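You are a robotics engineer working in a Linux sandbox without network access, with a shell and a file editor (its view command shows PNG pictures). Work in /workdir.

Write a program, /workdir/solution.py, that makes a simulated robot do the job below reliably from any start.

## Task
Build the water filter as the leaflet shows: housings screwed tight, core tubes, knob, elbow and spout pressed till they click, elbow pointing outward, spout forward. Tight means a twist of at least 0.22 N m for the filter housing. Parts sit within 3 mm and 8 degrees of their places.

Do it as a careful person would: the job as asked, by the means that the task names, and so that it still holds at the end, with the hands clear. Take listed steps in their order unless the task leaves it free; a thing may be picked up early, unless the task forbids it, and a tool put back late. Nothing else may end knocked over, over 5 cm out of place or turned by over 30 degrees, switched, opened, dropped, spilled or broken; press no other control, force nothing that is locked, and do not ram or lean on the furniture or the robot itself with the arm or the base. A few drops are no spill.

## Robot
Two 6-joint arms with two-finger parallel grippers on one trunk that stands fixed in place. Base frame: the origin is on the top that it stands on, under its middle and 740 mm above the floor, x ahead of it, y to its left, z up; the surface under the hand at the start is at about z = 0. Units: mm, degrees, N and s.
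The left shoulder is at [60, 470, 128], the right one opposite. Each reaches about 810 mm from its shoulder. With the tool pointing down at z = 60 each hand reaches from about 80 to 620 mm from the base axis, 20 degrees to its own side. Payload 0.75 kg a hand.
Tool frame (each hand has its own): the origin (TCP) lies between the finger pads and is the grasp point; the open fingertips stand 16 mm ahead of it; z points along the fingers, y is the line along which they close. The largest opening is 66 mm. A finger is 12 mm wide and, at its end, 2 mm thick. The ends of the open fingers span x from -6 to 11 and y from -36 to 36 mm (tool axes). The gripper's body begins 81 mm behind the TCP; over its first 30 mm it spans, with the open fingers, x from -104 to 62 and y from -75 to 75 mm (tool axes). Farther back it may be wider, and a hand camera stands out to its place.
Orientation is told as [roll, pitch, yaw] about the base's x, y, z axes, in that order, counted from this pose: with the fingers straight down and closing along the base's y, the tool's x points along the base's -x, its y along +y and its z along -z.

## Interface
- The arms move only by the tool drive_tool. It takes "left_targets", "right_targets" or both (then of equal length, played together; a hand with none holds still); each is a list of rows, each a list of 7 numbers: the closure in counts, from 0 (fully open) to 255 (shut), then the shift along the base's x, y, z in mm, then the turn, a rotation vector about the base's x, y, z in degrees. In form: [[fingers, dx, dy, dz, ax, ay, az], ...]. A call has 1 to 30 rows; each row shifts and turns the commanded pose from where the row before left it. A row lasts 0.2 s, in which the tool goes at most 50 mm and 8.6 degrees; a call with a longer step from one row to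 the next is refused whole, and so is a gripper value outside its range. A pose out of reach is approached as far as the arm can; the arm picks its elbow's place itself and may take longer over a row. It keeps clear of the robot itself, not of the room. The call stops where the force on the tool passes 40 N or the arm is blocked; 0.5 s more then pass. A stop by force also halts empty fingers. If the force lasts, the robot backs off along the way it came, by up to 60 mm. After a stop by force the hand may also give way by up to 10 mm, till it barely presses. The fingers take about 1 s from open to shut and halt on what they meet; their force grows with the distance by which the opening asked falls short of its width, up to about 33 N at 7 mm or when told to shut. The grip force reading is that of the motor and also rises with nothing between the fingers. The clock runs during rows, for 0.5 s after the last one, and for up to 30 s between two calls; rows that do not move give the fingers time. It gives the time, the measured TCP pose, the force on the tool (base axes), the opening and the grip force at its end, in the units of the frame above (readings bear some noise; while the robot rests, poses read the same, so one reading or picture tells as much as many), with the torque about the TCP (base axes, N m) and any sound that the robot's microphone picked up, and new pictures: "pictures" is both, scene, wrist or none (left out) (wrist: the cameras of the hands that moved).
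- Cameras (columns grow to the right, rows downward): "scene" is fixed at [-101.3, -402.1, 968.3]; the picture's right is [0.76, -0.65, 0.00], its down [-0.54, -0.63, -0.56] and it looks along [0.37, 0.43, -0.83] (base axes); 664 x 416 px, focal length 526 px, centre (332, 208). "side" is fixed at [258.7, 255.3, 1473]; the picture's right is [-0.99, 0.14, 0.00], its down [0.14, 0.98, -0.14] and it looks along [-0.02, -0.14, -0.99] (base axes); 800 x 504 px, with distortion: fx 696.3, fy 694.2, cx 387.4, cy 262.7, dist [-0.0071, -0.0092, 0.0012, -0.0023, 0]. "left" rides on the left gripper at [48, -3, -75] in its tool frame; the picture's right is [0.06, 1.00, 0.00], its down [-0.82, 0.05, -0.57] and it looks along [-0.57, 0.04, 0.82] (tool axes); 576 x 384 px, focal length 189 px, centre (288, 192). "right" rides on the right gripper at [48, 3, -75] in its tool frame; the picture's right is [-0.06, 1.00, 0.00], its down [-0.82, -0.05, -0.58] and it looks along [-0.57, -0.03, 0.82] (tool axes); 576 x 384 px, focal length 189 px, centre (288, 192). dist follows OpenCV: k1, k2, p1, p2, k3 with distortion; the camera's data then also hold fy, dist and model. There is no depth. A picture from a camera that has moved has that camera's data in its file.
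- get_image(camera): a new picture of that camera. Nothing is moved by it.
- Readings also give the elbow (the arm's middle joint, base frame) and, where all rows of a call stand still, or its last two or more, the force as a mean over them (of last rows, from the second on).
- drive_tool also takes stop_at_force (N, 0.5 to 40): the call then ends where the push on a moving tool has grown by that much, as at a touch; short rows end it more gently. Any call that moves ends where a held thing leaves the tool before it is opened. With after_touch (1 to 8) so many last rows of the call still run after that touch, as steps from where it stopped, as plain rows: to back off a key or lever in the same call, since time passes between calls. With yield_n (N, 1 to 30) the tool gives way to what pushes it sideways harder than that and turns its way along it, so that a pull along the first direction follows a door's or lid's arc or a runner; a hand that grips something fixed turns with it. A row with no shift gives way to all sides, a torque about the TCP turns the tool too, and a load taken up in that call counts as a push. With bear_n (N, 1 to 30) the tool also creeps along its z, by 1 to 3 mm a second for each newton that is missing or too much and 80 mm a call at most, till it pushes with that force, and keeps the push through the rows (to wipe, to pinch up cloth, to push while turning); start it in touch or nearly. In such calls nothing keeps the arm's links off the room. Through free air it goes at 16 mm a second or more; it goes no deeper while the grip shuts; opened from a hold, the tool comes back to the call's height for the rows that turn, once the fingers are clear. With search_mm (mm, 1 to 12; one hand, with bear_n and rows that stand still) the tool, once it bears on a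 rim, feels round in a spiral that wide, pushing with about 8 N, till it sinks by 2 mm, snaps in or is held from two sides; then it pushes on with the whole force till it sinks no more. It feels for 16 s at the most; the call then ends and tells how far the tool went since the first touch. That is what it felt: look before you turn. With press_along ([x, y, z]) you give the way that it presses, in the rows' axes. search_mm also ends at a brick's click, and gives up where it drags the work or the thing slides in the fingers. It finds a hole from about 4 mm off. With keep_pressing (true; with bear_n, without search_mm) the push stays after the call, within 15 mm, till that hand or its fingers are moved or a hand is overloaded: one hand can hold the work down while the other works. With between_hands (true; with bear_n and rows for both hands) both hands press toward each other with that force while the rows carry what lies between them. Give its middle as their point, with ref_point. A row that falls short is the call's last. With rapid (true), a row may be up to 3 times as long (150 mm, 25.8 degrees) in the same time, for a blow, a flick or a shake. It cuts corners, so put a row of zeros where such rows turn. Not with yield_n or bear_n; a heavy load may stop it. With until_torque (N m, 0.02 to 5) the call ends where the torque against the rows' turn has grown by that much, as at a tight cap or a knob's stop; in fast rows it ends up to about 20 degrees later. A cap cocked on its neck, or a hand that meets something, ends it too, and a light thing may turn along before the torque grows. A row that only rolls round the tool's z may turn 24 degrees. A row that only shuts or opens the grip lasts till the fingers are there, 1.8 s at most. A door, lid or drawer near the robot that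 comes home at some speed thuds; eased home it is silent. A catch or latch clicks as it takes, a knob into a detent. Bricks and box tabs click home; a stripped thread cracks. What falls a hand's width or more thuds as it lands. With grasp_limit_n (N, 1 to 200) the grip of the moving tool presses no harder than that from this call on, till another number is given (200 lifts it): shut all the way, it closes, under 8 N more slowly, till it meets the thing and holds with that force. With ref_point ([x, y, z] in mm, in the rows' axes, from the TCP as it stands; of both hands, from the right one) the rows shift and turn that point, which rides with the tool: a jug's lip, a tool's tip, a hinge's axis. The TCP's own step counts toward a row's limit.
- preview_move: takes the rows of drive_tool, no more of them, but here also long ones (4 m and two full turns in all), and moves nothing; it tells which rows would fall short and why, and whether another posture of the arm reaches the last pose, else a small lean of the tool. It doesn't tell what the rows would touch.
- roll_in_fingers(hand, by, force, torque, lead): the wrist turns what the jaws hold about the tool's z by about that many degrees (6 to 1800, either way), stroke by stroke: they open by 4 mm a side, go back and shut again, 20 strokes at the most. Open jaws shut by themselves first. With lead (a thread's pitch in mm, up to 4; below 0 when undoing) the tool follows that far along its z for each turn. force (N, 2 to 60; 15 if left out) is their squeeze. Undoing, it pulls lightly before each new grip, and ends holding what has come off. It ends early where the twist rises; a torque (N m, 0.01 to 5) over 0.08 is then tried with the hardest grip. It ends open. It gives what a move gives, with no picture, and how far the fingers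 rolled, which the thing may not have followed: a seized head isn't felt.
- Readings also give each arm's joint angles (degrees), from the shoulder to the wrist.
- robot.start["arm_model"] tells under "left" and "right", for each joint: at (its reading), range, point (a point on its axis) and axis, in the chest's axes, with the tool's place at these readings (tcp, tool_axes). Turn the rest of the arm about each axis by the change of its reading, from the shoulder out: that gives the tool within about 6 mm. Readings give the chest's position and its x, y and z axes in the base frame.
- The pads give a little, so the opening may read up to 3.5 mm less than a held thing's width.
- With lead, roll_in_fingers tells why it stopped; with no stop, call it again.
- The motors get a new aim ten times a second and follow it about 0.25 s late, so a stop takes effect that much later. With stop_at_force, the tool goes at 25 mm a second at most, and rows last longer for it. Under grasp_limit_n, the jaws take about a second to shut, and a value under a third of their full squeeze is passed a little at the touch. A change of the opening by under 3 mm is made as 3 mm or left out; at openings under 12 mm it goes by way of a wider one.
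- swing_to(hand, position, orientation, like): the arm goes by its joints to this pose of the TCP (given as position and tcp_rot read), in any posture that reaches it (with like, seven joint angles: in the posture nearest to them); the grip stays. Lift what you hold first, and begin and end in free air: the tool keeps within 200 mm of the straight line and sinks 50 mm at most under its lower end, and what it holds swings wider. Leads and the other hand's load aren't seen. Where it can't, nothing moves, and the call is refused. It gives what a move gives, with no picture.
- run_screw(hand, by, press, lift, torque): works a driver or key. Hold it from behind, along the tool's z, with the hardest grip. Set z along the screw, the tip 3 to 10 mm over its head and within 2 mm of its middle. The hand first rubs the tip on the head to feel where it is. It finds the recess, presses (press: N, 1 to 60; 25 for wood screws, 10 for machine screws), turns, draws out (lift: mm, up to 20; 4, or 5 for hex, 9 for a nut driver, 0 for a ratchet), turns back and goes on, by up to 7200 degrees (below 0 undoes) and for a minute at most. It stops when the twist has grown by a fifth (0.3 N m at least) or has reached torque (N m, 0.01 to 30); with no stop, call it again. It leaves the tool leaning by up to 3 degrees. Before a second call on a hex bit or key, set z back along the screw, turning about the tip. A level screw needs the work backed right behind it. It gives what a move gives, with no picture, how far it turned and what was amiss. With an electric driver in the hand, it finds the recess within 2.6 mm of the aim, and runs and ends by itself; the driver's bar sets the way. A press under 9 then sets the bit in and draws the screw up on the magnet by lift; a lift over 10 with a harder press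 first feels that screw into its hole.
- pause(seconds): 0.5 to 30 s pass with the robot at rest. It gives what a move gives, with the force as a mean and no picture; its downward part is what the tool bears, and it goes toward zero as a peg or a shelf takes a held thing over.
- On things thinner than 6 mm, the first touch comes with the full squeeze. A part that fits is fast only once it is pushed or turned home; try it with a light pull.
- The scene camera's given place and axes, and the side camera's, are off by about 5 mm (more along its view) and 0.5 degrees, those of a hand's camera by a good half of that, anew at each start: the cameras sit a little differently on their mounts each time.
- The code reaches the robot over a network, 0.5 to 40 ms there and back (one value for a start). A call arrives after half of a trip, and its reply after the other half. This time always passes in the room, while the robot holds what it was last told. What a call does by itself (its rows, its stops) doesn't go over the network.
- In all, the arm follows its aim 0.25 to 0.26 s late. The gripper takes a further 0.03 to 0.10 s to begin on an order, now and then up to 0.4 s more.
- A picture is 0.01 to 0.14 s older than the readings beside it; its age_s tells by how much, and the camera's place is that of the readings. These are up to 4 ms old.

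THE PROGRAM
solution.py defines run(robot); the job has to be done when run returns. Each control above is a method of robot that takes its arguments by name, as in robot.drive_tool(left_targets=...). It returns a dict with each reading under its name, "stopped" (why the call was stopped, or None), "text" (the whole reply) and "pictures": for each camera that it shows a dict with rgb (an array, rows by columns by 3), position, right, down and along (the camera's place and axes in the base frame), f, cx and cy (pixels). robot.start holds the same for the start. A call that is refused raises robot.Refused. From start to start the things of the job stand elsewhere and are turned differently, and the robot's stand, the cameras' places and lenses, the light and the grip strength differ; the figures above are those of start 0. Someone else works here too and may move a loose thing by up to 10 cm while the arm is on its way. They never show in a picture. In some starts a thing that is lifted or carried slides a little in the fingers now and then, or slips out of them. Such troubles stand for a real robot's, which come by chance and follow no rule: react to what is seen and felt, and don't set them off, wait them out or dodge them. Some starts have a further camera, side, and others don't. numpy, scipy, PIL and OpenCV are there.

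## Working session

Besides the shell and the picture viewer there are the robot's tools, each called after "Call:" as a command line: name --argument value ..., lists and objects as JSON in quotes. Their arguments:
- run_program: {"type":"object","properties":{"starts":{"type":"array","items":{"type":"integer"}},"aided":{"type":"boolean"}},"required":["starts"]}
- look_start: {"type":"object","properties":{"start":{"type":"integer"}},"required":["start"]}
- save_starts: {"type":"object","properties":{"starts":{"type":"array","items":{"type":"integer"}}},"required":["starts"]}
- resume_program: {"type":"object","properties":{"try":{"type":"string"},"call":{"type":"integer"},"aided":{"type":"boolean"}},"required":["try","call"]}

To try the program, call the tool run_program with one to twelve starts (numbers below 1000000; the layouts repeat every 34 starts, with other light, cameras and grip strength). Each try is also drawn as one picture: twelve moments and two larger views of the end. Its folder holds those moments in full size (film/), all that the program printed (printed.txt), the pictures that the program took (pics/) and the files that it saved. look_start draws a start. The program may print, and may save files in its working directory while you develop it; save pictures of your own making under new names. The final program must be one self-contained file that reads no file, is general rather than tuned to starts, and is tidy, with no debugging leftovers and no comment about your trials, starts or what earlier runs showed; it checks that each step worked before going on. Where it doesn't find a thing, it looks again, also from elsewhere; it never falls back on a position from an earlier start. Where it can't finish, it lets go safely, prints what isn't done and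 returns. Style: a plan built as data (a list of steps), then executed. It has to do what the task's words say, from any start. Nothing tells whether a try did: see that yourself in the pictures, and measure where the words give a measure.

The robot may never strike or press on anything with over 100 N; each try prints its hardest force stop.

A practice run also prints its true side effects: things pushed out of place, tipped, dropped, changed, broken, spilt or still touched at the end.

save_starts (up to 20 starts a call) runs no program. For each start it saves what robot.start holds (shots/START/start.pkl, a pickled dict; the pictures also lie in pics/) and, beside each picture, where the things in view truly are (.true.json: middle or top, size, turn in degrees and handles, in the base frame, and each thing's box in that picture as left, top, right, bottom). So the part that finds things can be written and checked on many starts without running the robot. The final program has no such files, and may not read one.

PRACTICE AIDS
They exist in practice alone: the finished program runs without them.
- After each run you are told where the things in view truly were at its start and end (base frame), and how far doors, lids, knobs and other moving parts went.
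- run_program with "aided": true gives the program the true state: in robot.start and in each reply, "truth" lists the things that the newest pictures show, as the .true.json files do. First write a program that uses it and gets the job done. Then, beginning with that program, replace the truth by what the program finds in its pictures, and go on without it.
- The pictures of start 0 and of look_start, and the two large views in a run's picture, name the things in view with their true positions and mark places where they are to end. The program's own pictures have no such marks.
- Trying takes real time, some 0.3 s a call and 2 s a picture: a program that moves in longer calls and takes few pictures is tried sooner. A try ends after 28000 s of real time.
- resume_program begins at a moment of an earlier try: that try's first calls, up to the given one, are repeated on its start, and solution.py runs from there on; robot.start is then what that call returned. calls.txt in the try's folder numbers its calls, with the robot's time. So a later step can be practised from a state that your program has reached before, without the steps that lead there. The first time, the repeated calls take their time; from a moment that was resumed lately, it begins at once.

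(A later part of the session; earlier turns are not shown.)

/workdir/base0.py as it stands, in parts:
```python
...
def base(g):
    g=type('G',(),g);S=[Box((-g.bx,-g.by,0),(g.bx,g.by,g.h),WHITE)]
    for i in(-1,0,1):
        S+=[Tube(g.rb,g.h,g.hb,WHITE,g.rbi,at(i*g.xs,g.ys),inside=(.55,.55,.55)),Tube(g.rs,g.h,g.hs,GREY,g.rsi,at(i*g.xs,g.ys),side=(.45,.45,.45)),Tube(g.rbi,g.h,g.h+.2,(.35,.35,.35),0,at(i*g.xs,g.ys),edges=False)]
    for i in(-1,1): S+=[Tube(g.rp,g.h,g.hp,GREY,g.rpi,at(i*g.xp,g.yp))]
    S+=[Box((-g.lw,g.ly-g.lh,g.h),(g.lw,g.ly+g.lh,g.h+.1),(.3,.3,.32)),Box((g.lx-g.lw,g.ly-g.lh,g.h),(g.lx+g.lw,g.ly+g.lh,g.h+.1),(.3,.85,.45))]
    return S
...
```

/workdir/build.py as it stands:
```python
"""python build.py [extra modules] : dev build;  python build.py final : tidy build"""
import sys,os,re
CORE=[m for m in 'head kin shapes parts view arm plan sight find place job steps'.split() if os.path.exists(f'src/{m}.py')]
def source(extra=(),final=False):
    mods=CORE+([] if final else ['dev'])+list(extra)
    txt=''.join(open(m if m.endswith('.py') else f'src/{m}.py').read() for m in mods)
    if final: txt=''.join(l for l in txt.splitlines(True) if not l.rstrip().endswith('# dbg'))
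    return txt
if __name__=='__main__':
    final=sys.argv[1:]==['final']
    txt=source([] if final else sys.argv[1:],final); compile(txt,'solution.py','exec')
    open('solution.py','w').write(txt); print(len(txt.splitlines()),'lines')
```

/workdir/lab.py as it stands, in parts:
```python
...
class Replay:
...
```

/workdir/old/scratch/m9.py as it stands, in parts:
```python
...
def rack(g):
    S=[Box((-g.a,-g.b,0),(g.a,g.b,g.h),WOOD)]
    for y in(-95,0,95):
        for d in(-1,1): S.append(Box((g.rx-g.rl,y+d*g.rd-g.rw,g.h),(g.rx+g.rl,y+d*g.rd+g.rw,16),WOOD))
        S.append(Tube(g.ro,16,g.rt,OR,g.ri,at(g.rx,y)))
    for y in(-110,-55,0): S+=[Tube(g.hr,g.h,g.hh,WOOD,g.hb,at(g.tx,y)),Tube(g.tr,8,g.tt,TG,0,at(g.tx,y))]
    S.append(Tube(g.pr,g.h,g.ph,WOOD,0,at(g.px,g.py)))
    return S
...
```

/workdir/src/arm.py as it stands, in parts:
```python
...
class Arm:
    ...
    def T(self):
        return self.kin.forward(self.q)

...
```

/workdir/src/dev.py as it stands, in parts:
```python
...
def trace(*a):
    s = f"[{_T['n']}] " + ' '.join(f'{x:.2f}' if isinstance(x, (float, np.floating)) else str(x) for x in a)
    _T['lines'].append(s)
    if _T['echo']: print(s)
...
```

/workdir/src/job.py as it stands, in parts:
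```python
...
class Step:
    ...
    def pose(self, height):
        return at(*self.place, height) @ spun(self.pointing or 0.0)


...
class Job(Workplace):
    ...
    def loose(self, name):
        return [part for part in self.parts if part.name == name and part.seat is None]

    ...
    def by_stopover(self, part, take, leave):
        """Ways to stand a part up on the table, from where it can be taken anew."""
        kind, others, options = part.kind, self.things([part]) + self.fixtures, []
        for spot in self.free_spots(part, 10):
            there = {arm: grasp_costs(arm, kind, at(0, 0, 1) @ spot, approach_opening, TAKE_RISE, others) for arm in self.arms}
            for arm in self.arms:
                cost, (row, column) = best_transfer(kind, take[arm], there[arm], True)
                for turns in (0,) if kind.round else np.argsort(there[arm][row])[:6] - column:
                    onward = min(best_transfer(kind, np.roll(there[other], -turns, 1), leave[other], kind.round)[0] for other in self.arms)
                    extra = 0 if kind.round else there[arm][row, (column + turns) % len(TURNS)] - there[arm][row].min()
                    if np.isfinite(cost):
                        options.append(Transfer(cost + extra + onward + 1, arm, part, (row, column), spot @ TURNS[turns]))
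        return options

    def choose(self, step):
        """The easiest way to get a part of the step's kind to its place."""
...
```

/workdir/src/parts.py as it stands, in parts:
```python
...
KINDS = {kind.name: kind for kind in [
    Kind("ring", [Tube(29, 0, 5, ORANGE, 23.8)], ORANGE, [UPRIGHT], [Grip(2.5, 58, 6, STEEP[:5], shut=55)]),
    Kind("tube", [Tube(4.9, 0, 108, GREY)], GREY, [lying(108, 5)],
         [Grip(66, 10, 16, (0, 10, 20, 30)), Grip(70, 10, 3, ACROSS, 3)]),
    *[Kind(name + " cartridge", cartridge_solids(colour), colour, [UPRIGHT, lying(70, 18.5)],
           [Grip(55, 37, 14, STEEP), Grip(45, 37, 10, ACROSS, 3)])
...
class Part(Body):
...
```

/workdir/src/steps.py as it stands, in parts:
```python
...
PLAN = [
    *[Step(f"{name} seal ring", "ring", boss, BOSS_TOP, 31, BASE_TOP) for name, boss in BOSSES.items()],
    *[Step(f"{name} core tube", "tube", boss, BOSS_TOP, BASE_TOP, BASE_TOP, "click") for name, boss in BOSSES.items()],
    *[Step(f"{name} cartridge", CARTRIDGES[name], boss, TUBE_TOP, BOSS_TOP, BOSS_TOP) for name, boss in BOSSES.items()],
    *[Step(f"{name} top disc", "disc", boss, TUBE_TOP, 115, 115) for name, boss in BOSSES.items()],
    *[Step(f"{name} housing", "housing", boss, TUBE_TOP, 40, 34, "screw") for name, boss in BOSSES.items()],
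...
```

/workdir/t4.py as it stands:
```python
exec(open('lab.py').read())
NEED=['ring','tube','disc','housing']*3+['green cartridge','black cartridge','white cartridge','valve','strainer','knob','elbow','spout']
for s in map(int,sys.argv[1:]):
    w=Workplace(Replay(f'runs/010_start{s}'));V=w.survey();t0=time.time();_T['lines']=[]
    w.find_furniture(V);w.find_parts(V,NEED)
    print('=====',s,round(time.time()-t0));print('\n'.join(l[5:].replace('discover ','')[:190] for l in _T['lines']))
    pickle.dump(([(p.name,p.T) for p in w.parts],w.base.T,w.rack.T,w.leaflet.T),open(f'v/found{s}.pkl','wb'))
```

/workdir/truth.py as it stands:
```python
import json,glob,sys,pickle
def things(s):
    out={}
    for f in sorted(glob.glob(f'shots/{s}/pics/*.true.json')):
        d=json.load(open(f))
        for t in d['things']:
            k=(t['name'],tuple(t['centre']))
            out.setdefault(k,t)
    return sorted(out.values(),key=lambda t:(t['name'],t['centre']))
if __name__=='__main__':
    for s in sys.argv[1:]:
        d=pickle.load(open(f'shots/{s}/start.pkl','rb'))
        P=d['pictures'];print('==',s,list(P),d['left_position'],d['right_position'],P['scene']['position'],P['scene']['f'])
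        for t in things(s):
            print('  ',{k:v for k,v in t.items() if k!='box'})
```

```bash
cd /workdir; cat >> lab.py <<'E'
def jobfor(s):
    j=Job(Replay(f'runs/010_start{s}'));P,j.base.T,j.rack.T,j.leaflet.T=pickle.load(open(f'v/found{s}.pkl','rb'));j.parts=[Part(KINDS[n],T) for n,T in P];return j
E
python t4.py 0 6 10 13 > /tmp/a.txt & python t4.py 18 23 27 30 > /tmp/b.txt; wait; grep -E "===|spout|elbow" /tmp/a.txt /tmp/b.txt | cut -c1-200
cat > t9.py <<'E'
exec(open('lab.py').read())
for s in map(int,sys.argv[1:]):
    j=jobfor(s);out=[];t0=time.time()
    for st in PLAN:
        try:
            tr=j.choose(st);o=f"{st.kind[:3]}:{tr.arm.hand[0]}{tr.cost:.1f}/{tr.part.kind.grasps.classes[tr.grasp[0]][1]}"
            if tr.stopover is not None:
                tr.part.T=tr.stopover;tr=j.choose(st);o+=f">{tr.arm.hand[0]}{tr.cost:.1f}/{tr.part.kind.grasps.classes[tr.grasp[0]][1]}"+'!'*(tr.stopover is not None)
            tr.part.seat=st.pose(st.seat);tr.part.T=j.base.T@tr.part.seat;out.append(o)
        except Failure:
            out.append(st.kind[:3]+':X')
            for p in j.loose(st.kind)[:1]: p.seat=st.pose(st.seat);p.T=j.base.T@p.seat
    print(s,round(time.time()-t0),' '.join(out),flush=True)
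E
python t9.py 0 6 10 13 > /tmp/a.txt & python t9.py 18 23 27 30 > /tmp/b.txt; wait; cat /tmp/a.txt /tmp/b.txt
```

```text
/tmp/a.txt:===== 0 11
/tmp/a.txt:elbow [(0.62, 564, 383, 16)] [0.06 0.   0.62 0.  ]
/tmp/a.txt:spout [(0.68, 435, 290, 15), (0.49, 459, 263, 14)] [0.21 0.18 0.18 0.17 0.19 0.18 0.18 0.16 0.14 0.12 0.11 0.14 0.14 0.14 0.15 0.14 0.16 0.18 0.68 0.08 0.   0.24 0.   0.49 0.   0.24 0.32 0.
/tmp/a.txt:===== 6 13
/tmp/a.txt:elbow [(0.69, 299, 464, 16)] [0.18 0.2  0.02 0.69]
/tmp/a.txt:spout [(0.47, 572, 349, 6)] [0.11 0.21 0.12 0.18 0.15 0.16 0.16 0.09 0.11 0.11 0.16 0.13 0.12 0.09 0.1  0.09 0.09 0.1  0.47 0.21 0.05 0.   0.15 0.26 0.19 0.37 0.12 0.   0.07 0.15]
/tmp/a.txt:===== 10 18
/tmp/a.txt:elbow [(0.75, 382, 223, 16)] [0.75]
/tmp/a.txt:spout [(0.55, 485, 344, 95), (0.52, 485, 349, 97), (0.47, 483, 338, 98), (0.47, 467, 328, 96), (0.46, 480, 333, 98), (0.45, 461, 329, 96), (0.44, 484, 353, 96), (0.44, 461, 364, 98), (0.44,
/tmp/a.txt:===== 13 11
/tmp/a.txt:elbow [] [0.08 0.09 0.22 0.26]
/tmp/a.txt:spout [(0.54, 414, 192, 7)] [0.12 0.08 0.15 0.08 0.09 0.1  0.08 0.1  0.11 0.1  0.08 0.08 0.09 0.08 0.07 0.08 0.07 0.1  0.54 0.   0.26 0.21 0.21 0.   0.39 0.21 0.19 0.19 0.28 0.19]
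/tmp/b.txt:===== 18 13
/tmp/b.txt:elbow [(0.77, 174, 125, 15)] [0.19 0.77]
/tmp/b.txt:spout [] [0.22 0.2  0.19 0.19 0.21 0.21 0.22 0.21 0.18 0.2  0.2  0.21 0.19 0.11 0.19 0.14 0.22 0.25 0.36 0.29 0.2  0.23 0.28 0.32 0.26 0.24 0.26 0.   0.19 0.15]
/tmp/b.txt:===== 23 11
/tmp/b.txt:elbow [(0.54, 443, 162, 15)] [0.22 0.11 0.16 0.54]
/tmp/b.txt:spout [(0.41, 433, 370, 10)] [0.12 0.08 0.06 0.06 0.07 0.08 0.09 0.08 0.07 0.13 0.12 0.1  0.1  0.09 0.1  0.1  0.11 0.08 0.41 0.15 0.31 0.27 0.   0.33 0.01 0.2  0.   0.17 0.13 0.18]
/tmp/b.txt:===== 27 11
/tmp/b.txt:elbow [(0.72, 438, 395, 16)] [0.12 0.72]
/tmp/b.txt:spout [] [0.13 0.13 0.12 0.09 0.1  0.12 0.17 0.13 0.1  0.09 0.13 0.11 0.1  0.09 0.06 0.09 0.14 0.16 0.36 0.1  0.12 0.23 0.14 0.26 0.05 0.25 0.24 0.11 0.2  0.  ]
/tmp/b.txt:===== 30 11
/tmp/b.txt:elbow [] [0.26 0.13 0.24 0.  ]
/tmp/b.txt:spout [(0.47, 427, 462, 11)] [0.14 0.17 0.16 0.12 0.14 0.1  0.12 0.1  0.11 0.16 0.16 0.15 0.16 0.12 0.11 0.07 0.1  0.13 0.47 0.   0.15 0.19 0.01 0.14 0.15 0.   0.2  0.11 0.08 0.31]
0 6 rin:X rin:X rin:X tub:l0.0/0 tub:l0.0/0 tub:l0.7/20 whi:r1.9/30 bla:r0.2/10 gre:r0.0/0 dis:l0.3/0 dis:r0.6/10 dis:r0.8/10 hou:r6.1/45>l0.0/0 hou:r6.8/-60>r0.7/20 hou:r16.7/-75 str:r3.7/0>l2.7/20 val:r2.0/10 kno:r2.7/-30 elb:l0.3/10 spo:l11.0/60>r1.4/0
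6 4 rin:X rin:X rin:X tub:l0.0/0 tub:l0.0/0 tub:l0.2/10 whi:r0.0/0 bla:r0.0/0 gre:r0.0/0 dis:l0.3/0 dis:l0.5/0 dis:l0.6/10 hou:r6.3/-30>r0.0/0 hou:r6.5/-60>r0.0/0 hou:r11.0/90>r0.2/10 str:r2.1/10 val:r2.3/10 kno:r0.6/10 elb:l0.5/10 spo:X
10 5 rin:X rin:X rin:X tub:l0.0/0 tub:l0.0/0 tub:l0.0/0 whi:l1.5/30 bla:l0.0/0 gre:l0.0/0 dis:l0.3/0 dis:l0.6/10 dis:r0.6/10 hou:r6.3/45>l0.0/0 hou:r8.5/75>l0.2/10 hou:r8.6/-60>r0.7/20 str:l2.0/10 val:l3.1/10 kno:r1.6/0>l0.6/10 elb:l0.6/10 spo:l1.3/-10
13 5 rin:X rin:X rin:X tub:l0.0/0 tub:l0.0/0 tub:l0.7/20 whi:r0.7/20 bla:r0.0/0 gre:r0.0/0 dis:l0.3/0 dis:r0.3/0 dis:l1.2/20 hou:r1.5/30 hou:r7.2/-60>r0.2/10 hou:X str:r4.2/0>l3.2/20 val:l3.3/10>r2.0/10 kno:l0.7/10 elb:X spo:l10.9/-60>r1.4/-10
18 4 rin:X rin:X rin:X tub:l0.0/0 tub:l0.0/0 tub:l0.2/10 whi:l0.0/0 bla:r1.1/20 gre:r0.2/10 dis:l0.3/0 dis:l0.3/0 dis:r1.2/20 hou:r5.9/45>l0.0/0 hou:r6.2/45>l0.2/10 hou:r6.8/-60>r0.5/10 str:l2.0/10 val:r2.0/10 kno:r4.4/-40 elb:l0.5/10 spo:X
23 5 rin:X rin:X rin:X tub:l0.0/0 tub:l0.0/0 tub:l0.0/0 whi:r0.0/0 bla:r0.2/0 gre:r0.7/20 dis:r0.3/0 dis:l0.3/0 dis:r0.8/10 hou:r5.8/-30>r0.0/0 hou:r6.3/-60>r0.2/10 hou:r6.9/-60>l0.2/10 str:r1.9/10 val:r2.9/0>l1.9/10 kno:r0.6/10 elb:l1.4/0>r0.3/10 spo:l10.3/60>l1.2/0
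27 3 rin:X rin:X rin:X tub:l0.0/0 tub:l0.0/0 tub:l0.7/20 whi:r3.2/40 bla:l0.7/20 gre:r0.2/0 dis:l0.3/0 dis:l0.6/10 dis:l1.9/20 hou:r4.9/45 hou:r7.0/45>l0.7/20 hou:r6.7/60>r0.2/10 str:l2.0/10 val:r2.0/10 kno:r3.8/-40 elb:l2.4/20 spo:X
30 5 rin:X rin:X rin:X tub:l0.2/10 tub:l0.0/0 tub:l0.0/0 whi:r0.0/0 bla:r0.2/10 gre:l0.2/10 dis:r0.3/0 dis:l0.3/0 dis:l0.3/0 hou:r0.0/0 hou:r6.9/-60>r0.7/20 hou:r9.1/-60>l0.7/20 str:l3.1/10>r2.0/10 val:r5.4/0>l4.4/-30 kno:r0.7/-10 elb:X spo:l9.6/-60>l1.3/0built:1469: RuntimeWarning: invalid value encountered in scalar subtract
  extra = 0 if kind.round else there[arm][row, (column + turns) % len(TURNS)] - there[arm][row].min()
built:1469: RuntimeWarning: invalid value encountered in scalar subtract
  extra = 0 if kind.round else there[arm][row, (column + turns) % len(TURNS)] - there[arm][row].min()
```

```bash
cd /workdir; python - <<'E'
def sub(f,a,b,n=1):
    s=open(f).read(); assert a in s,(f,a); open(f,'w').write(s.replace(a,b,n))
sub('src/job.py','''                for turns in (0,) if kind.round else np.argsort(there[arm][row])[:6] - column:
''','''                for turns in () if np.isinf(cost) else (0,) if kind.round else np.argsort(there[arm][row])[:6] - column:
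''')
sub('src/job.py','''                    if np.isfinite(cost):
                        options.append(''','''                    options.append(''')
E
python build.py x3.py
```

```text
1707 lines
```

Call:
run_program --starts '[0,18,6,10,2,9]'

```text
start 0: the program ran to its end; ended at 549 s after 161 calls; force stops 0; side effects: none; picture: runs/012_start0/film.png
truly, at the start (base frame, mm): filter base middle [308.0, 10.0, 29.0], turned -90.0 degrees; seal ring middle [205.0, 358.0, 19.0], turned -80.0 degrees; white cartridge middle [268.0, -252.0, 35.0], turned 70.0 degrees; top disc middle [431.0, -78.0, 8.0], turned -8.0 degrees; seal ring middle [298.0, 375.0, 19.0], turned -80.0 degrees; black cartridge middle [478.0, -140.0, 35.0], turned 0.0 degrees; top disc middle [150.0, -1.0, 8.0], turned 37.0 degrees; seal ring middle [392.0, 391.0, 19.0], turned -80.0 degrees; green cartridge middle [189.0, -149.0, 35.0], turned 152.0 degrees; top disc middle [440.0, 6.0, 8.0], turned 3.0 degrees; inlet strainer middle [451.0, -393.0, 9.0], turned -61.0 degrees; check valve middle [485.0, -49.0, 9.0], turned 33.0 degrees; core tube middle [205.0, 269.0, 62.0], turned -80.0 degrees; filter housing middle [71.0, -149.0, 28.0], turned -92.0 degrees; core tube middle [260.0, 279.0, 62.0], turned -80.0 degrees; filter housing middle [376.0, -306.0, 28.0], turned -26.0 degrees
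truly, at the end (base frame, mm): filter base middle [306.0, 11.0, 29.0], turned -89.0 degrees; seal ring middle [326.0, -74.0, 31.0], turned -25.0 degrees; white cartridge middle [323.0, 96.0, 79.0], turned 47.0 degrees; top disc middle [431.0, -78.0, 8.0], turned -8.0 degrees; seal ring middle [297.0, 375.0, 19.0], turned -76.0 degrees; black cartridge middle [478.0, -140.0, 35.0], turned 0.0 degrees; top disc middle [323.0, 96.0, 122.0], turned 48.0 degrees; seal ring middle [324.0, 97.0, 31.0], turned -91.0 degrees; green cartridge middle [189.0, -149.0, 35.0], turned 152.0 degrees; top disc middle [440.0, 6.0, 8.0], turned 3.0 degrees; inlet strainer middle [451.0, -393.0, 9.0], turned -61.0 degrees; check valve middle [485.0, -49.0, 9.0], turned 33.0 degrees; core tube middle [205.0, 268.0, 62.0], turned -79.0 degrees; filter housing middle [71.0, -149.0, 28.0], turned -92.0 degrees; core tube middle [259.0, 278.0, 62.0], turned -79.0 degrees; filter housing middle [323.0, 97.0, 99.0], turned 93.0 degrees
[44] placed sediment seal ring 0.82 [ 0.53  1.42 27.96 -0.05 -0.11 -0.07]
[56] placed carbon seal ring 0.00 [ 1.1  -0.08 26.72 -0.75 -0.49  0.09]
[69] placed mineral seal ring 0.86 [ 0.48  1.03 27.85 -0.22 -0.03 -0.01]
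[84] placed sediment core tube 0.41 [ 0.01 -0.01 29.05  0.11 -0.11 -0.  ]
carbon core tube FAIL the tube is not where it was
[104] placed sediment cartridge 0.63 [-1.32  1.01 45.99  0.71  1.82 -0.  ]
[118] placed sediment top disc 0.66 [  0.72   0.35 114.5    0.7   -0.3   -0.04]
[146] placed sediment housing 0.69 [ 2.88  0.5  38.24  0.5  -1.17  0.11]
[160] placed sediment housing 0.46 [-2.73  0.25 40.43  0.07  2.38 -0.45]
calls 161 real 465 cpu 23

start 18: the program ran to its end; ended at 510 s after 153 calls; force stops 0; side effects: none; picture: runs/012_start18/film.png
truly, at the start (base frame, mm): filter base middle [314.0, 58.0, 29.0], turned -90.0 degrees; seal ring middle [276.0, 385.0, 19.0], turned -79.0 degrees; white cartridge middle [164.0, 53.0, 35.0], turned -14.0 degrees; top disc middle [461.0, 181.0, 8.0], turned -93.0 degrees; seal ring middle [369.0, 404.0, 19.0], turned -79.0 degrees; black cartridge middle [333.0, -272.0, 35.0], turned 154.0 degrees; top disc middle [488.0, -8.0, 8.0], turned -14.0 degrees; seal ring middle [462.0, 423.0, 19.0], turned -79.0 degrees; green cartridge middle [554.0, -345.0, 35.0], turned -55.0 degrees; top disc middle [177.0, -55.0, 8.0], turned 146.0 degrees; inlet strainer middle [98.0, -81.0, 9.0], turned 36.0 degrees; check valve middle [425.0, -72.0, 9.0], turned 69.0 degrees; core tube middle [279.0, 297.0, 62.0], turned -79.0 degrees; filter housing middle [334.0, -190.0, 28.0], turned 174.0 degrees; core tube middle [333.0, 308.0, 62.0], turned -79.0 degrees; filter housing middle [133.0, -246.0, 28.0], turned 131.0 degrees
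truly, at the end (base frame, mm): filter base middle [314.0, 58.0, 29.0], turned -90.0 degrees; seal ring middle [331.0, 58.0, 31.0], turned -153.0 degrees; white cartridge middle [332.0, 143.0, 79.0], turned 27.0 degrees; top disc middle [461.0, 181.0, 8.0], turned -93.0 degrees; seal ring middle [371.0, 405.0, 19.0], turned -84.0 degrees; black cartridge middle [333.0, -272.0, 35.0], turned 154.0 degrees; top disc middle [488.0, -8.0, 8.0], turned -14.0 degrees; seal ring middle [477.0, 382.0, 15.0], turned -84.0 degrees; green cartridge middle [554.0, -345.0, 35.0], turned -55.0 degrees; top disc middle [330.0, 143.0, 122.0], turned -180.0 degrees; inlet strainer middle [98.0, -81.0, 9.0], turned 36.0 degrees; check valve middle [425.0, -72.0, 9.0], turned 69.0 degrees; core tube middle [279.0, 297.0, 62.0], turned -79.0 degrees; filter housing middle [334.0, -190.0, 28.0], turned 174.0 degrees; core tube middle [333.0, 308.0, 62.0], turned -79.0 degrees; filter housing middle [333.0, 143.0, 98.0], turned 50.0 degrees
[40] placed sediment seal ring 0.00 [-0.  0. 29.  0.  0.  0.]
[51] placed carbon seal ring 0.75 [ 1.26  1.02 36.2  -1.09 -2.09  0.65]
[64] placed mineral seal ring 0.00 [-0. -0. 29.  0.  0.  0.]
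sediment core tube FAIL the tube is not where it was
[77] placed carbon core tube 0.42 [ 0.02  0.03 27.55 -0.07  0.14  0.01]
[92] placed sediment cartridge 0.83 [-2.73 -2.87 46.81 -0.82  0.19 -0.19]
[109] placed sediment top disc 0.70 [  3.76  -5.12 113.74   0.41  -0.2    0.03]
[139] placed sediment housing 0.71 [ 2.27  2.25 38.94  1.17 -0.92  0.05]
[152] placed sediment housing 0.56 [-1.57  0.94 36.28  1.56  0.09 -0.03]
calls 153 real 424 cpu 25

start 6: the program ran to its end; ended at 579 s after 167 calls; force stops 0; side effects: none; picture: runs/012_start6/film.png
truly, at the start (base frame, mm): filter base middle [236.0, -53.0, 29.0], turned 2.0 degrees; seal ring middle [243.0, 334.0, 19.0], turned -98.0 degrees; white cartridge middle [301.0, -172.0, 35.0], turned 84.0 degrees; top disc middle [270.0, 116.0, 8.0], turned 55.0 degrees; seal ring middle [337.0, 321.0, 19.0], turned -98.0 degrees; black cartridge middle [462.0, -108.0, 35.0], turned -110.0 degrees; top disc middle [419.0, 137.0, 8.0], turned -82.0 degrees; seal ring middle [432.0, 308.0, 19.0], turned -98.0 degrees; green cartridge middle [379.0, -266.0, 35.0], turned -138.0 degrees; top disc middle [379.0, 64.0, 8.0], turned -23.0 degrees; inlet strainer middle [213.0, 111.0, 9.0], turned 54.0 degrees; check valve middle [449.0, -332.0, 9.0], turned -163.0 degrees; core tube middle [217.0, 250.0, 62.0], turned -98.0 degrees; filter housing middle [177.0, -258.0, 28.0], turned -158.0 degrees; core tube middle [271.0, 242.0, 62.0], turned -98.0 degrees; filter housing middle [333.0, -352.0, 28.0], turned 176.0 degrees
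truly, at the end (base frame, mm): filter base middle [236.0, -53.0, 29.0], turned 2.0 degrees; seal ring middle [149.0, -38.0, 31.0], turned -162.0 degrees; white cartridge middle [151.0, -38.0, 79.0], turned 108.0 degrees; top disc middle [150.0, -38.0, 122.0], turned 18.0 degrees; seal ring middle [339.0, 323.0, 19.0], turned -97.0 degrees; black cartridge middle [462.0, -108.0, 35.0], turned -110.0 degrees; top disc middle [419.0, 137.0, 8.0], turned -82.0 degrees; seal ring middle [235.0, -35.0, 31.0], turned -107.0 degrees; green cartridge middle [379.0, -266.0, 35.0], turned -138.0 degrees; top disc middle [379.0, 64.0, 8.0], turned -23.0 degrees; inlet strainer middle [213.0, 111.0, 9.0], turned 54.0 degrees; check valve middle [449.0, -332.0, 9.0], turned -163.0 degrees; core tube middle [216.0, 251.0, 62.0], turned -98.0 degrees; filter housing middle [150.0, -38.0, 99.0], turned -97.0 degrees; core tube middle [293.0, -69.0, 41.0], turned -125.0 degrees; filter housing middle [333.0, -352.0, 28.0], turned 176.0 degrees
[40] placed sediment seal ring 0.62 [ 0.32 -1.31 36.52 -1.98  0.4   0.23]
[52] placed carbon seal ring 0.86 [ 0.61 -0.62 27.62 -1.5  -0.36 -0.16]
[65] placed mineral seal ring 0.00 [ 0.  0. 29.  0.  0.  0.]
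[78] placed sediment core tube 0.41 [ 0.04 -0.21 20.15  1.26 -0.03  0.01]
[92] placed carbon core tube 0.12 [ 0.05 -0.06 37.34  0.05  0.36  0.01]
[109] placed sediment cartridge 0.71 [ 0.94  0.5  46.4   1.09 -0.5  -0.01]
[124] placed sediment top disc 0.72 [  0.35  -0.11 114.35  -1.4    0.02   0.01]
[151] placed sediment housing 0.49 [ 0.25  0.89 40.    0.64 -0.47 -0.12]
[166] placed sediment housing 0.56 [ 0.11 -1.72 38.8  -0.8   0.01  0.11]
calls 167 real 529 cpu 30

start 10: the program ran to its end; ended at 282 s after 108 calls; force stops 2, the hardest at 54 N; side effects: none; picture: runs/012_start10/film.png
truly, at the start (base frame, mm): filter base middle [239.0, 105.0, 29.0], turned -80.0 degrees; seal ring middle [278.0, 432.0, 19.0], turned -90.0 degrees; white cartridge middle [328.0, -126.0, 35.0], turned 14.0 degrees; top disc middle [510.0, 524.0, 8.0], turned -51.0 degrees; seal ring middle [373.0, 432.0, 19.0], turned -90.0 degrees; black cartridge middle [418.0, 155.0, 35.0], turned 179.0 degrees; top disc middle [476.0, -32.0, 8.0], turned -50.0 degrees; seal ring middle [468.0, 432.0, 19.0], turned -90.0 degrees; green cartridge middle [463.0, 82.0, 35.0], turned 124.0 degrees; top disc middle [384.0, -9.0, 8.0], turned -86.0 degrees; inlet strainer middle [457.0, 233.0, 9.0], turned 54.0 degrees; check valve middle [503.0, 233.0, 9.0], turned -119.0 degrees; core tube middle [263.0, 345.0, 62.0], turned -90.0 degrees; filter housing middle [120.0, -181.0, 28.0], turned -152.0 degrees; core tube middle [318.0, 345.0, 62.0], turned -90.0 degrees; filter housing middle [370.0, -229.0, 28.0], turned -138.0 degrees
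truly, at the end (base frame, mm): filter base middle [239.0, 105.0, 29.0], turned -80.0 degrees; seal ring middle [278.0, 432.0, 19.0], turned -90.0 degrees; white cartridge middle [310.0, -145.0, 37.0], turned 138.0 degrees; top disc middle [510.0, 524.0, 8.0], turned -51.0 degrees; seal ring middle [373.0, 432.0, 19.0], turned -90.0 degrees; black cartridge middle [418.0, 155.0, 35.0], turned 179.0 degrees; top disc middle [476.0, -32.0, 8.0], turned -50.0 degrees; seal ring middle [468.0, 432.0, 19.0], turned -90.0 degrees; green cartridge middle [463.0, 82.0, 35.0], turned 124.0 degrees; top disc middle [426.0, 69.0, 8.0], turned -35.0 degrees; inlet strainer middle [233.0, 249.0, 37.0], turned 23.0 degrees; check valve middle [281.0, -32.0, 37.0], turned -149.0 degrees; core tube middle [263.0, 345.0, 62.0], turned -90.0 degrees; filter housing middle [79.0, -237.0, 28.0], turned -56.0 degrees; core tube middle [318.0, 345.0, 62.0], turned -90.0 degrees; filter housing middle [370.0, -229.0, 28.0], turned -138.0 degrees
sediment housing FAIL stopped in row 8 (right hand): the force on the tool passed its limit at 54 N (the readings are from after the stop); the commanded pose is now the measured one
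[45] placed inlet strainer 0.04 [ 0.68  0.72 50.05 -0.14  0.1   0.01]
[60] placed check valve 0.03 [-0.52 -0.43 45.91  0.05 -0.06  0.  ]
[77] placed knob 0.66 [-2.3   1.67 35.46 -0.69 -2.29 -0.  ]
[94] placed elbow 0.58 [ 2.16 -1.81 52.27 -1.73 -2.58 -2.37]
spout FAIL out of reach
calls 108 real 290 cpu 33

start 2: the program ran to its end; ended at 487 s after 144 calls; force stops 0; side effects: none; picture: runs/012_start2/film.png
truly, at the start (base frame, mm): filter base middle [308.0, 10.0, 29.0], turned -90.0 degrees; seal ring middle [278.0, 332.0, 19.0], turned -90.0 degrees; white cartridge middle [108.0, -163.0, 35.0], turned -164.0 degrees; top disc middle [586.0, 259.0, 8.0], turned -104.0 degrees; seal ring middle [373.0, 332.0, 19.0], turned -90.0 degrees; black cartridge middle [438.0, -363.0, 35.0], turned 57.0 degrees; top disc middle [416.0, 71.0, 8.0], turned -17.0 degrees; seal ring middle [468.0, 332.0, 19.0], turned -90.0 degrees; green cartridge middle [486.0, -274.0, 35.0], turned 163.0 degrees; top disc middle [185.0, -13.0, 8.0], turned 28.0 degrees; inlet strainer middle [364.0, -385.0, 9.0], turned -155.0 degrees; check valve middle [224.0, -185.0, 9.0], turned 159.0 degrees; core tube middle [263.0, 245.0, 62.0], turned -90.0 degrees; filter housing middle [178.0, -348.0, 28.0], turned 132.0 degrees; core tube middle [318.0, 245.0, 62.0], turned -90.0 degrees; filter housing middle [349.0, -264.0, 28.0], turned 98.0 degrees
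truly, at the end (base frame, mm): filter base middle [306.0, 3.0, 29.0], turned -90.0 degrees; seal ring middle [278.0, 332.0, 19.0], turned -90.0 degrees; white cartridge middle [108.0, -163.0, 35.0], turned -164.0 degrees; top disc middle [586.0, 259.0, 8.0], turned -104.0 degrees; seal ring middle [373.0, 332.0, 19.0], turned -90.0 degrees; black cartridge middle [438.0, -363.0, 35.0], turned 57.0 degrees; top disc middle [416.0, 71.0, 8.0], turned -17.0 degrees; seal ring middle [468.0, 332.0, 19.0], turned -90.0 degrees; green cartridge middle [486.0, -274.0, 35.0], turned 163.0 degrees; top disc middle [185.0, -13.0, 8.0], turned 28.0 degrees; inlet strainer middle [325.0, 145.0, 37.0], turned -37.0 degrees; check valve middle [324.0, -141.0, 37.0], turned 157.0 degrees; core tube middle [263.0, 245.0, 62.0], turned -90.0 degrees; filter housing middle [178.0, -348.0, 28.0], turned 132.0 degrees; core tube middle [318.0, 245.0, 62.0], turned -90.0 degrees; filter housing middle [349.0, -264.0, 28.0], turned 98.0 degrees
[56] placed sediment housing 0.65 [-0.05  1.77 39.13  0.74  0.25 -0.04]
[70] placed sediment housing 0.55 [-2.21  1.02 36.8   1.33  0.85 -0.01]
[93] placed inlet strainer 0.00 [-0.28  0.12 48.61 -0.06 -0.06 -0.  ]
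[105] placed check valve 0.00 [-0.12 -0.69 48.85  0.11 -0.13  0.01]
[118] placed knob 0.69 [ 1.01  0.95 28.41  0.11  0.08  0.07]
elbow FAIL no way to bring the elbow to its place
[143] placed spout 0.12 [ -2.79  -0.87 -14.92   0.25  -0.03   5.09]
calls 144 real 421 cpu 28

start 9: the program ran to its end; ended at 392 s after 116 calls; force stops 1, the hardest at 40 N; side effects: none; picture: runs/012_start9/film.png
truly, at the start (base frame, mm): filter base middle [250.0, 48.0, 29.0], turned -92.0 degrees; seal ring middle [228.0, 382.0, 19.0], turned -90.0 degrees; white cartridge middle [374.0, -119.0, 35.0], turned -31.0 degrees; top disc middle [407.0, 208.0, 8.0], turned 13.0 degrees; seal ring middle [323.0, 382.0, 19.0], turned -90.0 degrees; black cartridge middle [75.0, -72.0, 35.0], turned 133.0 degrees; top disc middle [367.0, 97.0, 8.0], turned -100.0 degrees; seal ring middle [418.0, 382.0, 19.0], turned -90.0 degrees; green cartridge middle [337.0, -199.0, 35.0], turned -87.0 degrees; top disc middle [387.0, 2.0, 8.0], turned -167.0 degrees; inlet strainer middle [124.0, 4.0, 9.0], turned -19.0 degrees; check valve middle [422.0, 60.0, 9.0], turned 0.0 degrees; core tube middle [213.0, 295.0, 62.0], turned -90.0 degrees; filter housing middle [107.0, -314.0, 28.0], turned -167.0 degrees; core tube middle [268.0, 295.0, 62.0], turned -90.0 degrees; filter housing middle [251.0, -291.0, 28.0], turned -115.0 degrees
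truly, at the end (base frame, mm): filter base middle [251.0, 51.0, 29.0], turned -92.0 degrees; seal ring middle [228.0, 382.0, 19.0], turned -90.0 degrees; white cartridge middle [374.0, -119.0, 35.0], turned -31.0 degrees; top disc middle [407.0, 208.0, 8.0], turned 13.0 degrees; seal ring middle [323.0, 382.0, 19.0], turned -90.0 degrees; black cartridge middle [75.0, -72.0, 35.0], turned 133.0 degrees; top disc middle [367.0, 97.0, 8.0], turned -100.0 degrees; seal ring middle [418.0, 382.0, 19.0], turned -90.0 degrees; green cartridge middle [337.0, -199.0, 35.0], turned -87.0 degrees; top disc middle [387.0, 2.0, 8.0], turned -167.0 degrees; inlet strainer middle [274.0, 193.0, 37.0], turned -15.0 degrees; check valve middle [264.0, -93.0, 37.0], turned -34.0 degrees; core tube middle [213.0, 295.0, 62.0], turned -90.0 degrees; filter housing middle [107.0, -314.0, 28.0], turned -167.0 degrees; core tube middle [268.0, 295.0, 62.0], turned -90.0 degrees; filter housing middle [272.0, 135.0, 99.0], turned 94.0 degrees
[54] placed sediment housing 0.67 [ 0.37 -0.3  38.86 -0.25 -0.02  0.02]
[67] placed sediment housing 0.66 [-0.34 -3.06 38.03 -1.23  0.01  0.07]
[81] placed inlet strainer 0.00 [ 0.91  0.27 50.21 -0.05  0.16  0.  ]
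[95] placed check valve 0.00 [ 0.09 -0.91 48.41  0.13  0.02  0.  ]
[112] placed knob 0.77 [-0.82  0.86 29.43  0.67  0.52 -0.04]
elbow FAIL no way to bring the elbow to its place
spout FAIL the spout is not where it was
calls 116 real 338 cpu 24
```

```bash
cd /workdir; cat > tr.sh <<'E'
#!/bin/bash
# tr.sh run [from] [to] [width]
grep -v -E "sighting|calibrated|discover|mount|\] turn |\] rack " runs/$1/trace.txt | awk -v a=${2:-0} -v b=${3:-99999} -F'[][]' '$2>=a && $2<=b' | sed -E 's/  +/ /g; s/\[ /[/g' | cut -c1-${4:-330}
E
chmod +x tr.sh; ./tr.sh 012_start0 29 | grep -v settle
```

```text
[30] confirm ring 0.60 [0.74 0.01 0.13 -0.02 0.02 -0.04]
[31] confirm ring 0.63 [0.18 0.23 -0.83 0.12 0.05 0.19]
[34] gripped 56.00 0.40 [-0.01 0.23 1.4 0.12 0.28 -0.24]
[35] held ring 56.00 105 241 [0.95 -0.23 3.96 0.28 0.58 0.01]
[36] held ring 56.00 59 241 [2.88 -0.3 0.94 0.19 4.25 -0. ]
[36] base 557 683 [-0.1 0.13 0.05 0.09 0.1 0.11]
[41] enter [-0.47 1.03 38.71 0.56 0.23 0.09] 56.00
[44] base 625 748 [0.2 0.12 0.22 0.15 -0.08 -0. ]
[44] placed sediment seal ring 0.82 [0.53 1.42 27.96 -0.05 -0.11 -0.07]
[44] RING MODE 1
[44] choose carbon seal ring left 1.49 0 3 [293.4 373.93 16.44] None
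[45] confirm ring 0.59 [-0.29 0.41 0.62 0.04 -0.01 0.11]
[46] confirm ring 0.58 [0.14 0.1 -0.22 0.07 0.01 0.16]
[47] gripped 54.20 0.90 [0.8 -0.41 0.68 0.06 -0.14 0.53]
[48] held ring 54.00 42 233 [1.23 -0.02 3.08 0.01 7.12 -0. ]
[49] held ring 54.00 23 226 [1.22 0.35 -0.58 -0.19 -3.6 0.01]
[49] base 575 721 [-0.38 -0.21 -0.48 0.04 0.22 -0.06]
[53] enter [0.96 1.41 39.15 0.11 -0.1 0.22] 54.00
[56] base 693 806 [-0.13 0.19 -0.14 0.09 0.01 0.02]
[56] placed carbon seal ring 0.00 [1.1 -0.08 26.72 -0.75 -0.49 0.09]
[56] RING MODE 2
[56] choose mineral seal ring left 2.87 -10 6 [200.12 356.22 16.51] None
[57] confirm ring 0.67 [-1.04 -0.6 0.12 0. 0.02 -0.01]
[58] confirm ring 0.00 [0. 0. 0. 0. 0. 0.]
[59] gripped 4.40 33.20 [0.45 -0.03 0.9 0.14 0.11 0.41]
[60] held ring 4.40 98 128 [-0.17 0.18 0.75 1.07 -2.29 1.23]
[61] held ring 4.20 98 127 [-0.3 -0.11 0.73 -0.19 1.1 0.7 ]
[61] base 519 596 [-0.18 -0.15 -0.1 0.08 0.28 -0.09]
[66] enter [1.09 0.65 44.77 -0.18 -0.17 0.5 ] 4.40
[69] base 571 620 [-0.03 -0.38 -0.09 0.06 0.17 0.06]
[69] placed mineral seal ring 0.86 [0.48 1.03 27.85 -0.22 -0.03 -0.01]
[69] choose sediment core tube left 0.00 0 3 [310.35 288.34 8.6 ] None
[70] confirm tube 0.45 [-1.95 -0.33 -0.02 0.01 0. 0.03]
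[71] confirm tube 0.75 [-0.27 0.63 0.45 -0.06 0.01 -0.18]
[74] gripped 8.40 33.10 [-0.95 1.02 -0.47 0.17 0.21 -0.09]
[75] held tube 8.40 31 56 [0.32 0.03 -0.19 -0.16 -0.45 0. ]
[76] held tube 8.40 40 56 [0.19 -0.01 -0.22 0.03 -0.06 0. ]
[76] base 357 410 [1.05 0.22 -0.16 0.11 -0.2 0.1 ]
[81] TOLD the left tool went since the first touch: [0.5, -1.0, -2.7] heard: snap stopped in row 3 (left hand): it sank and bears again, or is held from two sides; the commanded pose is now the measured one
[81] searched [0.94 -1.6 27.52 0.19 0.2 0.2 ] [5.1, -8.3, 6.3] 4.40 stopped in row 3 (left hand): it sank and bears again, or is held from two sides; the commanded pose is now the measured one
[82] rest [0.94 -1.6 27.62 0.19 0.2 0.2 ] [-1.8, 3.7, -0.4]
[82] held tube 8.40 21 46 [0.38 0.55 -0.64 -0.9 2.61 0.01]
[84] base 382 414 [-0.08 0.08 0.25 0.17 -0.3 -0.13]
[84] placed sediment core tube 0.41 [0.01 -0.01 29.05 0.11 -0.11 -0. ]
[84] aim-lag [-0.27 -1.66 4.13 0.25 -4.55 -0.37]
[85] choose carbon core tube left 0.00 0 3 [255.53 277.87 8.51] None
[86] confirm tube 0.16 [-16.62 8.17 -0.03 -0. -0.02 0.01]
[86] FAIL the tube is not where it was
[86] choose sediment cartridge right 1.93 30 5 [267.6 -252.28 -0.13] None
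[88] confirm white cartridge 0.72 [-1.21 -0.48 0.92 1.1 -0.16 0.48]
[89] confirm white cartridge 0.70 [0.07 0.6 -0.76 0.86 -0.16 -0.15]
[93] gripped 35.60 32.90 [0.2 -2.13 -0.14 0.2 -0.33 0.21]
[94] held white cartridge 35.60 157 264 [-1.32 0.16 0.2 0.12 -0.63 -0.04]
[95] held white cartridge 35.60 154 267 [0.12 0.05 0.02 -0.14 0.1 0.04]
[95] base 135 161 [0.36 -0.35 0.24 -0.12 -0.09 0.13]
[100] TOLD the right tool went since the first touch: [-1.5, -0.7, -56.9]
[100] searched [0.39 1.7 77.86 1.71 -0.64 1.01] [4.3, 10.3, 5.2] 10.70 None
[101] borne [0.88 3.56 45.3 2.96 -1.26 1.26] [3.1, 9.3, 13.2]
[102] rest [0.88 3.57 45.21 2.96 -1.27 1.16] [3.4, 9.0, 13.0]
[102] held white cartridge 35.60 146 245 [-0.06 -0.14 -0.35 -0. 1.24 -0. ]
[104] base 177 188 [-0.83 0.31 -0.06 -0.12 -0.18 -0.18]
[104] placed sediment cartridge 0.63 [-1.32 1.01 45.99 0.71 1.82 -0. ]
[104] aim-lag [0.1 -5.05 -1.25 -0.04 0.02 -0.04]
[105] choose sediment top disc left 0.31 0 19 [147.42 -1.9 0.81] None
[107] confirm disc 0.76 [-0.77 0.39 -0.17 0.02 -0.05 0.02]
[108] confirm disc 0.76 [0.27 -0.55 -0.3 -0.08 -0.09 0.03]
[110] gripped 20.60 33.40 [-0.61 -0.64 0.33 -0.13 -0.05 0.42]
[111] held disc 20.60 89 138 [-0.16 -0.02 0.41 -0.17 -0.52 -0. ]
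[112] held disc 20.60 81 138 [-0.06 0.01 0.05 -0.13 0.09 -0. ]
[112] base 254 283 [0.53 -0.01 0.04 -0.07 -0.29 0.09]
[115] TOLD the left tool went since the first touch: [1.1, -2.4, -2.0]
[115] searched [0.7 -2.26 112.63 -2.06 -1.58 0.15] [-7.2, 13.0, 5.6] 19.80 None
[116] rest [0.6 -2.26 112.63 -2.06 -1.58 0.15] [-6.7, 12.4, 5.8]
[116] held disc 20.40 52 103 [0.07 -0.04 -0.61 -0.03 0.46 -0. ]
[118] base 306 339 [0.19 -0.25 0.11 0.19 -0.38 0.05]
[118] placed sediment top disc 0.66 [0.72 0.35 114.5 0.7 -0.3 -0.04]
[118] aim-lag [0.29 -4.29 -0.58 -0.13 -0.06 0.44]
[119] choose sediment housing right 5.86 45 0 [323.34 -280.01 29.05] [450. 120.]
[121] confirm housing 0.64 [-1.02 -1.08 -1.09 0.07 0.14 0.71]
[122] confirm housing 0.50 [-0.12 0.13 -0.54 -0.11 -0.22 0.05]
[124] gripped 54.80 33.00 [0.3 0.25 -0.59 -0.2 -0.18 0.04]
[125] held housing 54.80 128 323 [-1.78 -0.69 0.87 -0.6 3.3 0.32]
[127] held housing 54.80 109 322 [0.19 0.07 0.59 -0.19 0.21 0.11]
[128] stood [2.31 1.06 1.73 0.23 0. -0.22]
[131] confirm housing 0.46 [2.29 -1.46 -0.04 0.06 -0.35 0.08]
[131] choose sediment housing left 0.00 0 16 [454.98 119.66 -0.04] None
[133] confirm housing 0.75 [0.26 2.26 -1.06 0.35 0.31 0.68]
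[134] confirm housing 0.48 [-0.07 -0.46 0.05 0.41 0.47 0.91]
[137] gripped 54.40 32.70 [0.02 -0.46 0.35 0.34 0.27 -0.16]
[138] held housing 54.40 86 162 [1.3 -0.18 -1.36 -0.13 -0.66 0. ]
[139] held housing 54.40 90 159 [0.17 0.42 -0.39 -0.12 0.2 -0. ]
[139] base 216 225 [-0.2 0.28 0.59 0.2 -0.14 -0.14]
[141] down [-1.7 2.31 42.74 -0.06 -0. 0.13]
[143] TOLD the left tool went since the first touch: [-2.5, 2.5, -2.6] stopped in row 3 (left hand): it sank and bears again, or is held from two sides; the commanded pose is now the measured one
[143] searched [1.95 -2.86 40.56 -2.08 -1.64 0.62] [-3.9, 5.6, -6.1] 11.90 stopped in row 3 (left hand): it sank and bears again, or is held from two sides; the commanded pose is now the measured one
[144] rest [1.63 -2.5 40.56 -1.99 -1.59 0.61] [-4.3, 5.6, -4.7]
[144] held housing 54.40 87 172 [-0.86 -0.25 0.82 -0.13 0.63 0. ]
[146] base 391 423 [-0.15 -0.09 0.45 0.12 -0.1 0.03]
[146] placed sediment housing 0.69 [2.88 0.5 38.24 0.5 -1.17 0.11]
[146] aim-lag [0.01 -3.29 4.33 0.25 -4.63 -0.4 ]
[147] screw with left 0.01
[148] base 318 382 [0.45 0.26 0.52 0.04 -0.16 0.01]
[148] housing 0.54 [0.55 -0.86 40.18 0.11 -0.13 0.04]
[151] TOLD fingers rolled: 153.0 strokes: 5
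[151] rolled 180 [-1.32 -2.55 -31.12 1.54 -0.03 -172.97] 65.60 None {'stopped': None, 't': 415.8, 'fingers rolled': 153.0, 'strokes': 5} [-0.06, 0.01, 0.4]
[152] base 300 364 [-2.76 0.71 1.51 -0.21 -0.15 0.84]
[152] housing 0.44 [0.9 1.66 38.5 -0.01 0.31 -0. ]
[153] TOLD fingers rolled: 3.0 strokes: 3 stopped: the arm has no room for the strokes
[153] rolled 360 [0.99 -5.21 -48.91 1.47 2.36 -173.53] 54.20 the arm has no room for the strokes {'stopped': 'the arm has no room for the strokes', 't': 466.0, 'fingers rolled': 3.0, 'strokes': 3} [-0.31, -0.06, 0.35]
[154] base 272 351 [0.6 0.49 1.37 -0. -0.18 -0.1 ]
[154] housing 0.23 [0.39 0.29 38.84 -0.76 -0.03 0. ]
[155] TOLD stopped: the force on the tool changed by as much as was asked; the commanded pose is now the measured one fingers rolled: 0.0 strokes: 0
[155] rolled 360 [-1.14 -7.93 -14.14 0.71 4.84 -173.87] 66.00 the force on the tool changed by as much as was asked; the commanded pose is now the measured one {'stopped': 'the force on the tool changed by as much as was asked; the commanded pose is now the measured one', 't': 490.6, 'fingers rolled': 0.0, 'strokes': 0} [-0.23, 
[156] base 301 350 [-0.52 -0.58 1.33 -0.28 -0.19 0.11]
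[156] housing 0.40 [-2.52 1.66 40.09 -0.06 2.25 -0.01]
[157] TOLD fingers rolled: 3.0 strokes: 3 stopped: the arm has no room for the strokes
[157] rolled 720 [3.62 -9.67 -25.49 1.33 6.82 -174. ] 51.80 the arm has no room for the strokes {'stopped': 'the arm has no room for the strokes', 't': 545.4, 'fingers rolled': 3.0, 'strokes': 3} [-0.17, 0.12, 0.25]
[158] base 292 366 [0.18 -0.17 1.15 -0.19 -0.12 0.03]
[158] housing 0.34 [-3.48 -0.17 35.56 -0.05 1.76 0.02]
[160] base 304 352 [-0.99 -0.4 0.97 -0.32 0.03 -0.21]
[160] placed sediment housing 0.46 [-2.73 0.25 40.43 0.07 2.38 -0.45]
```

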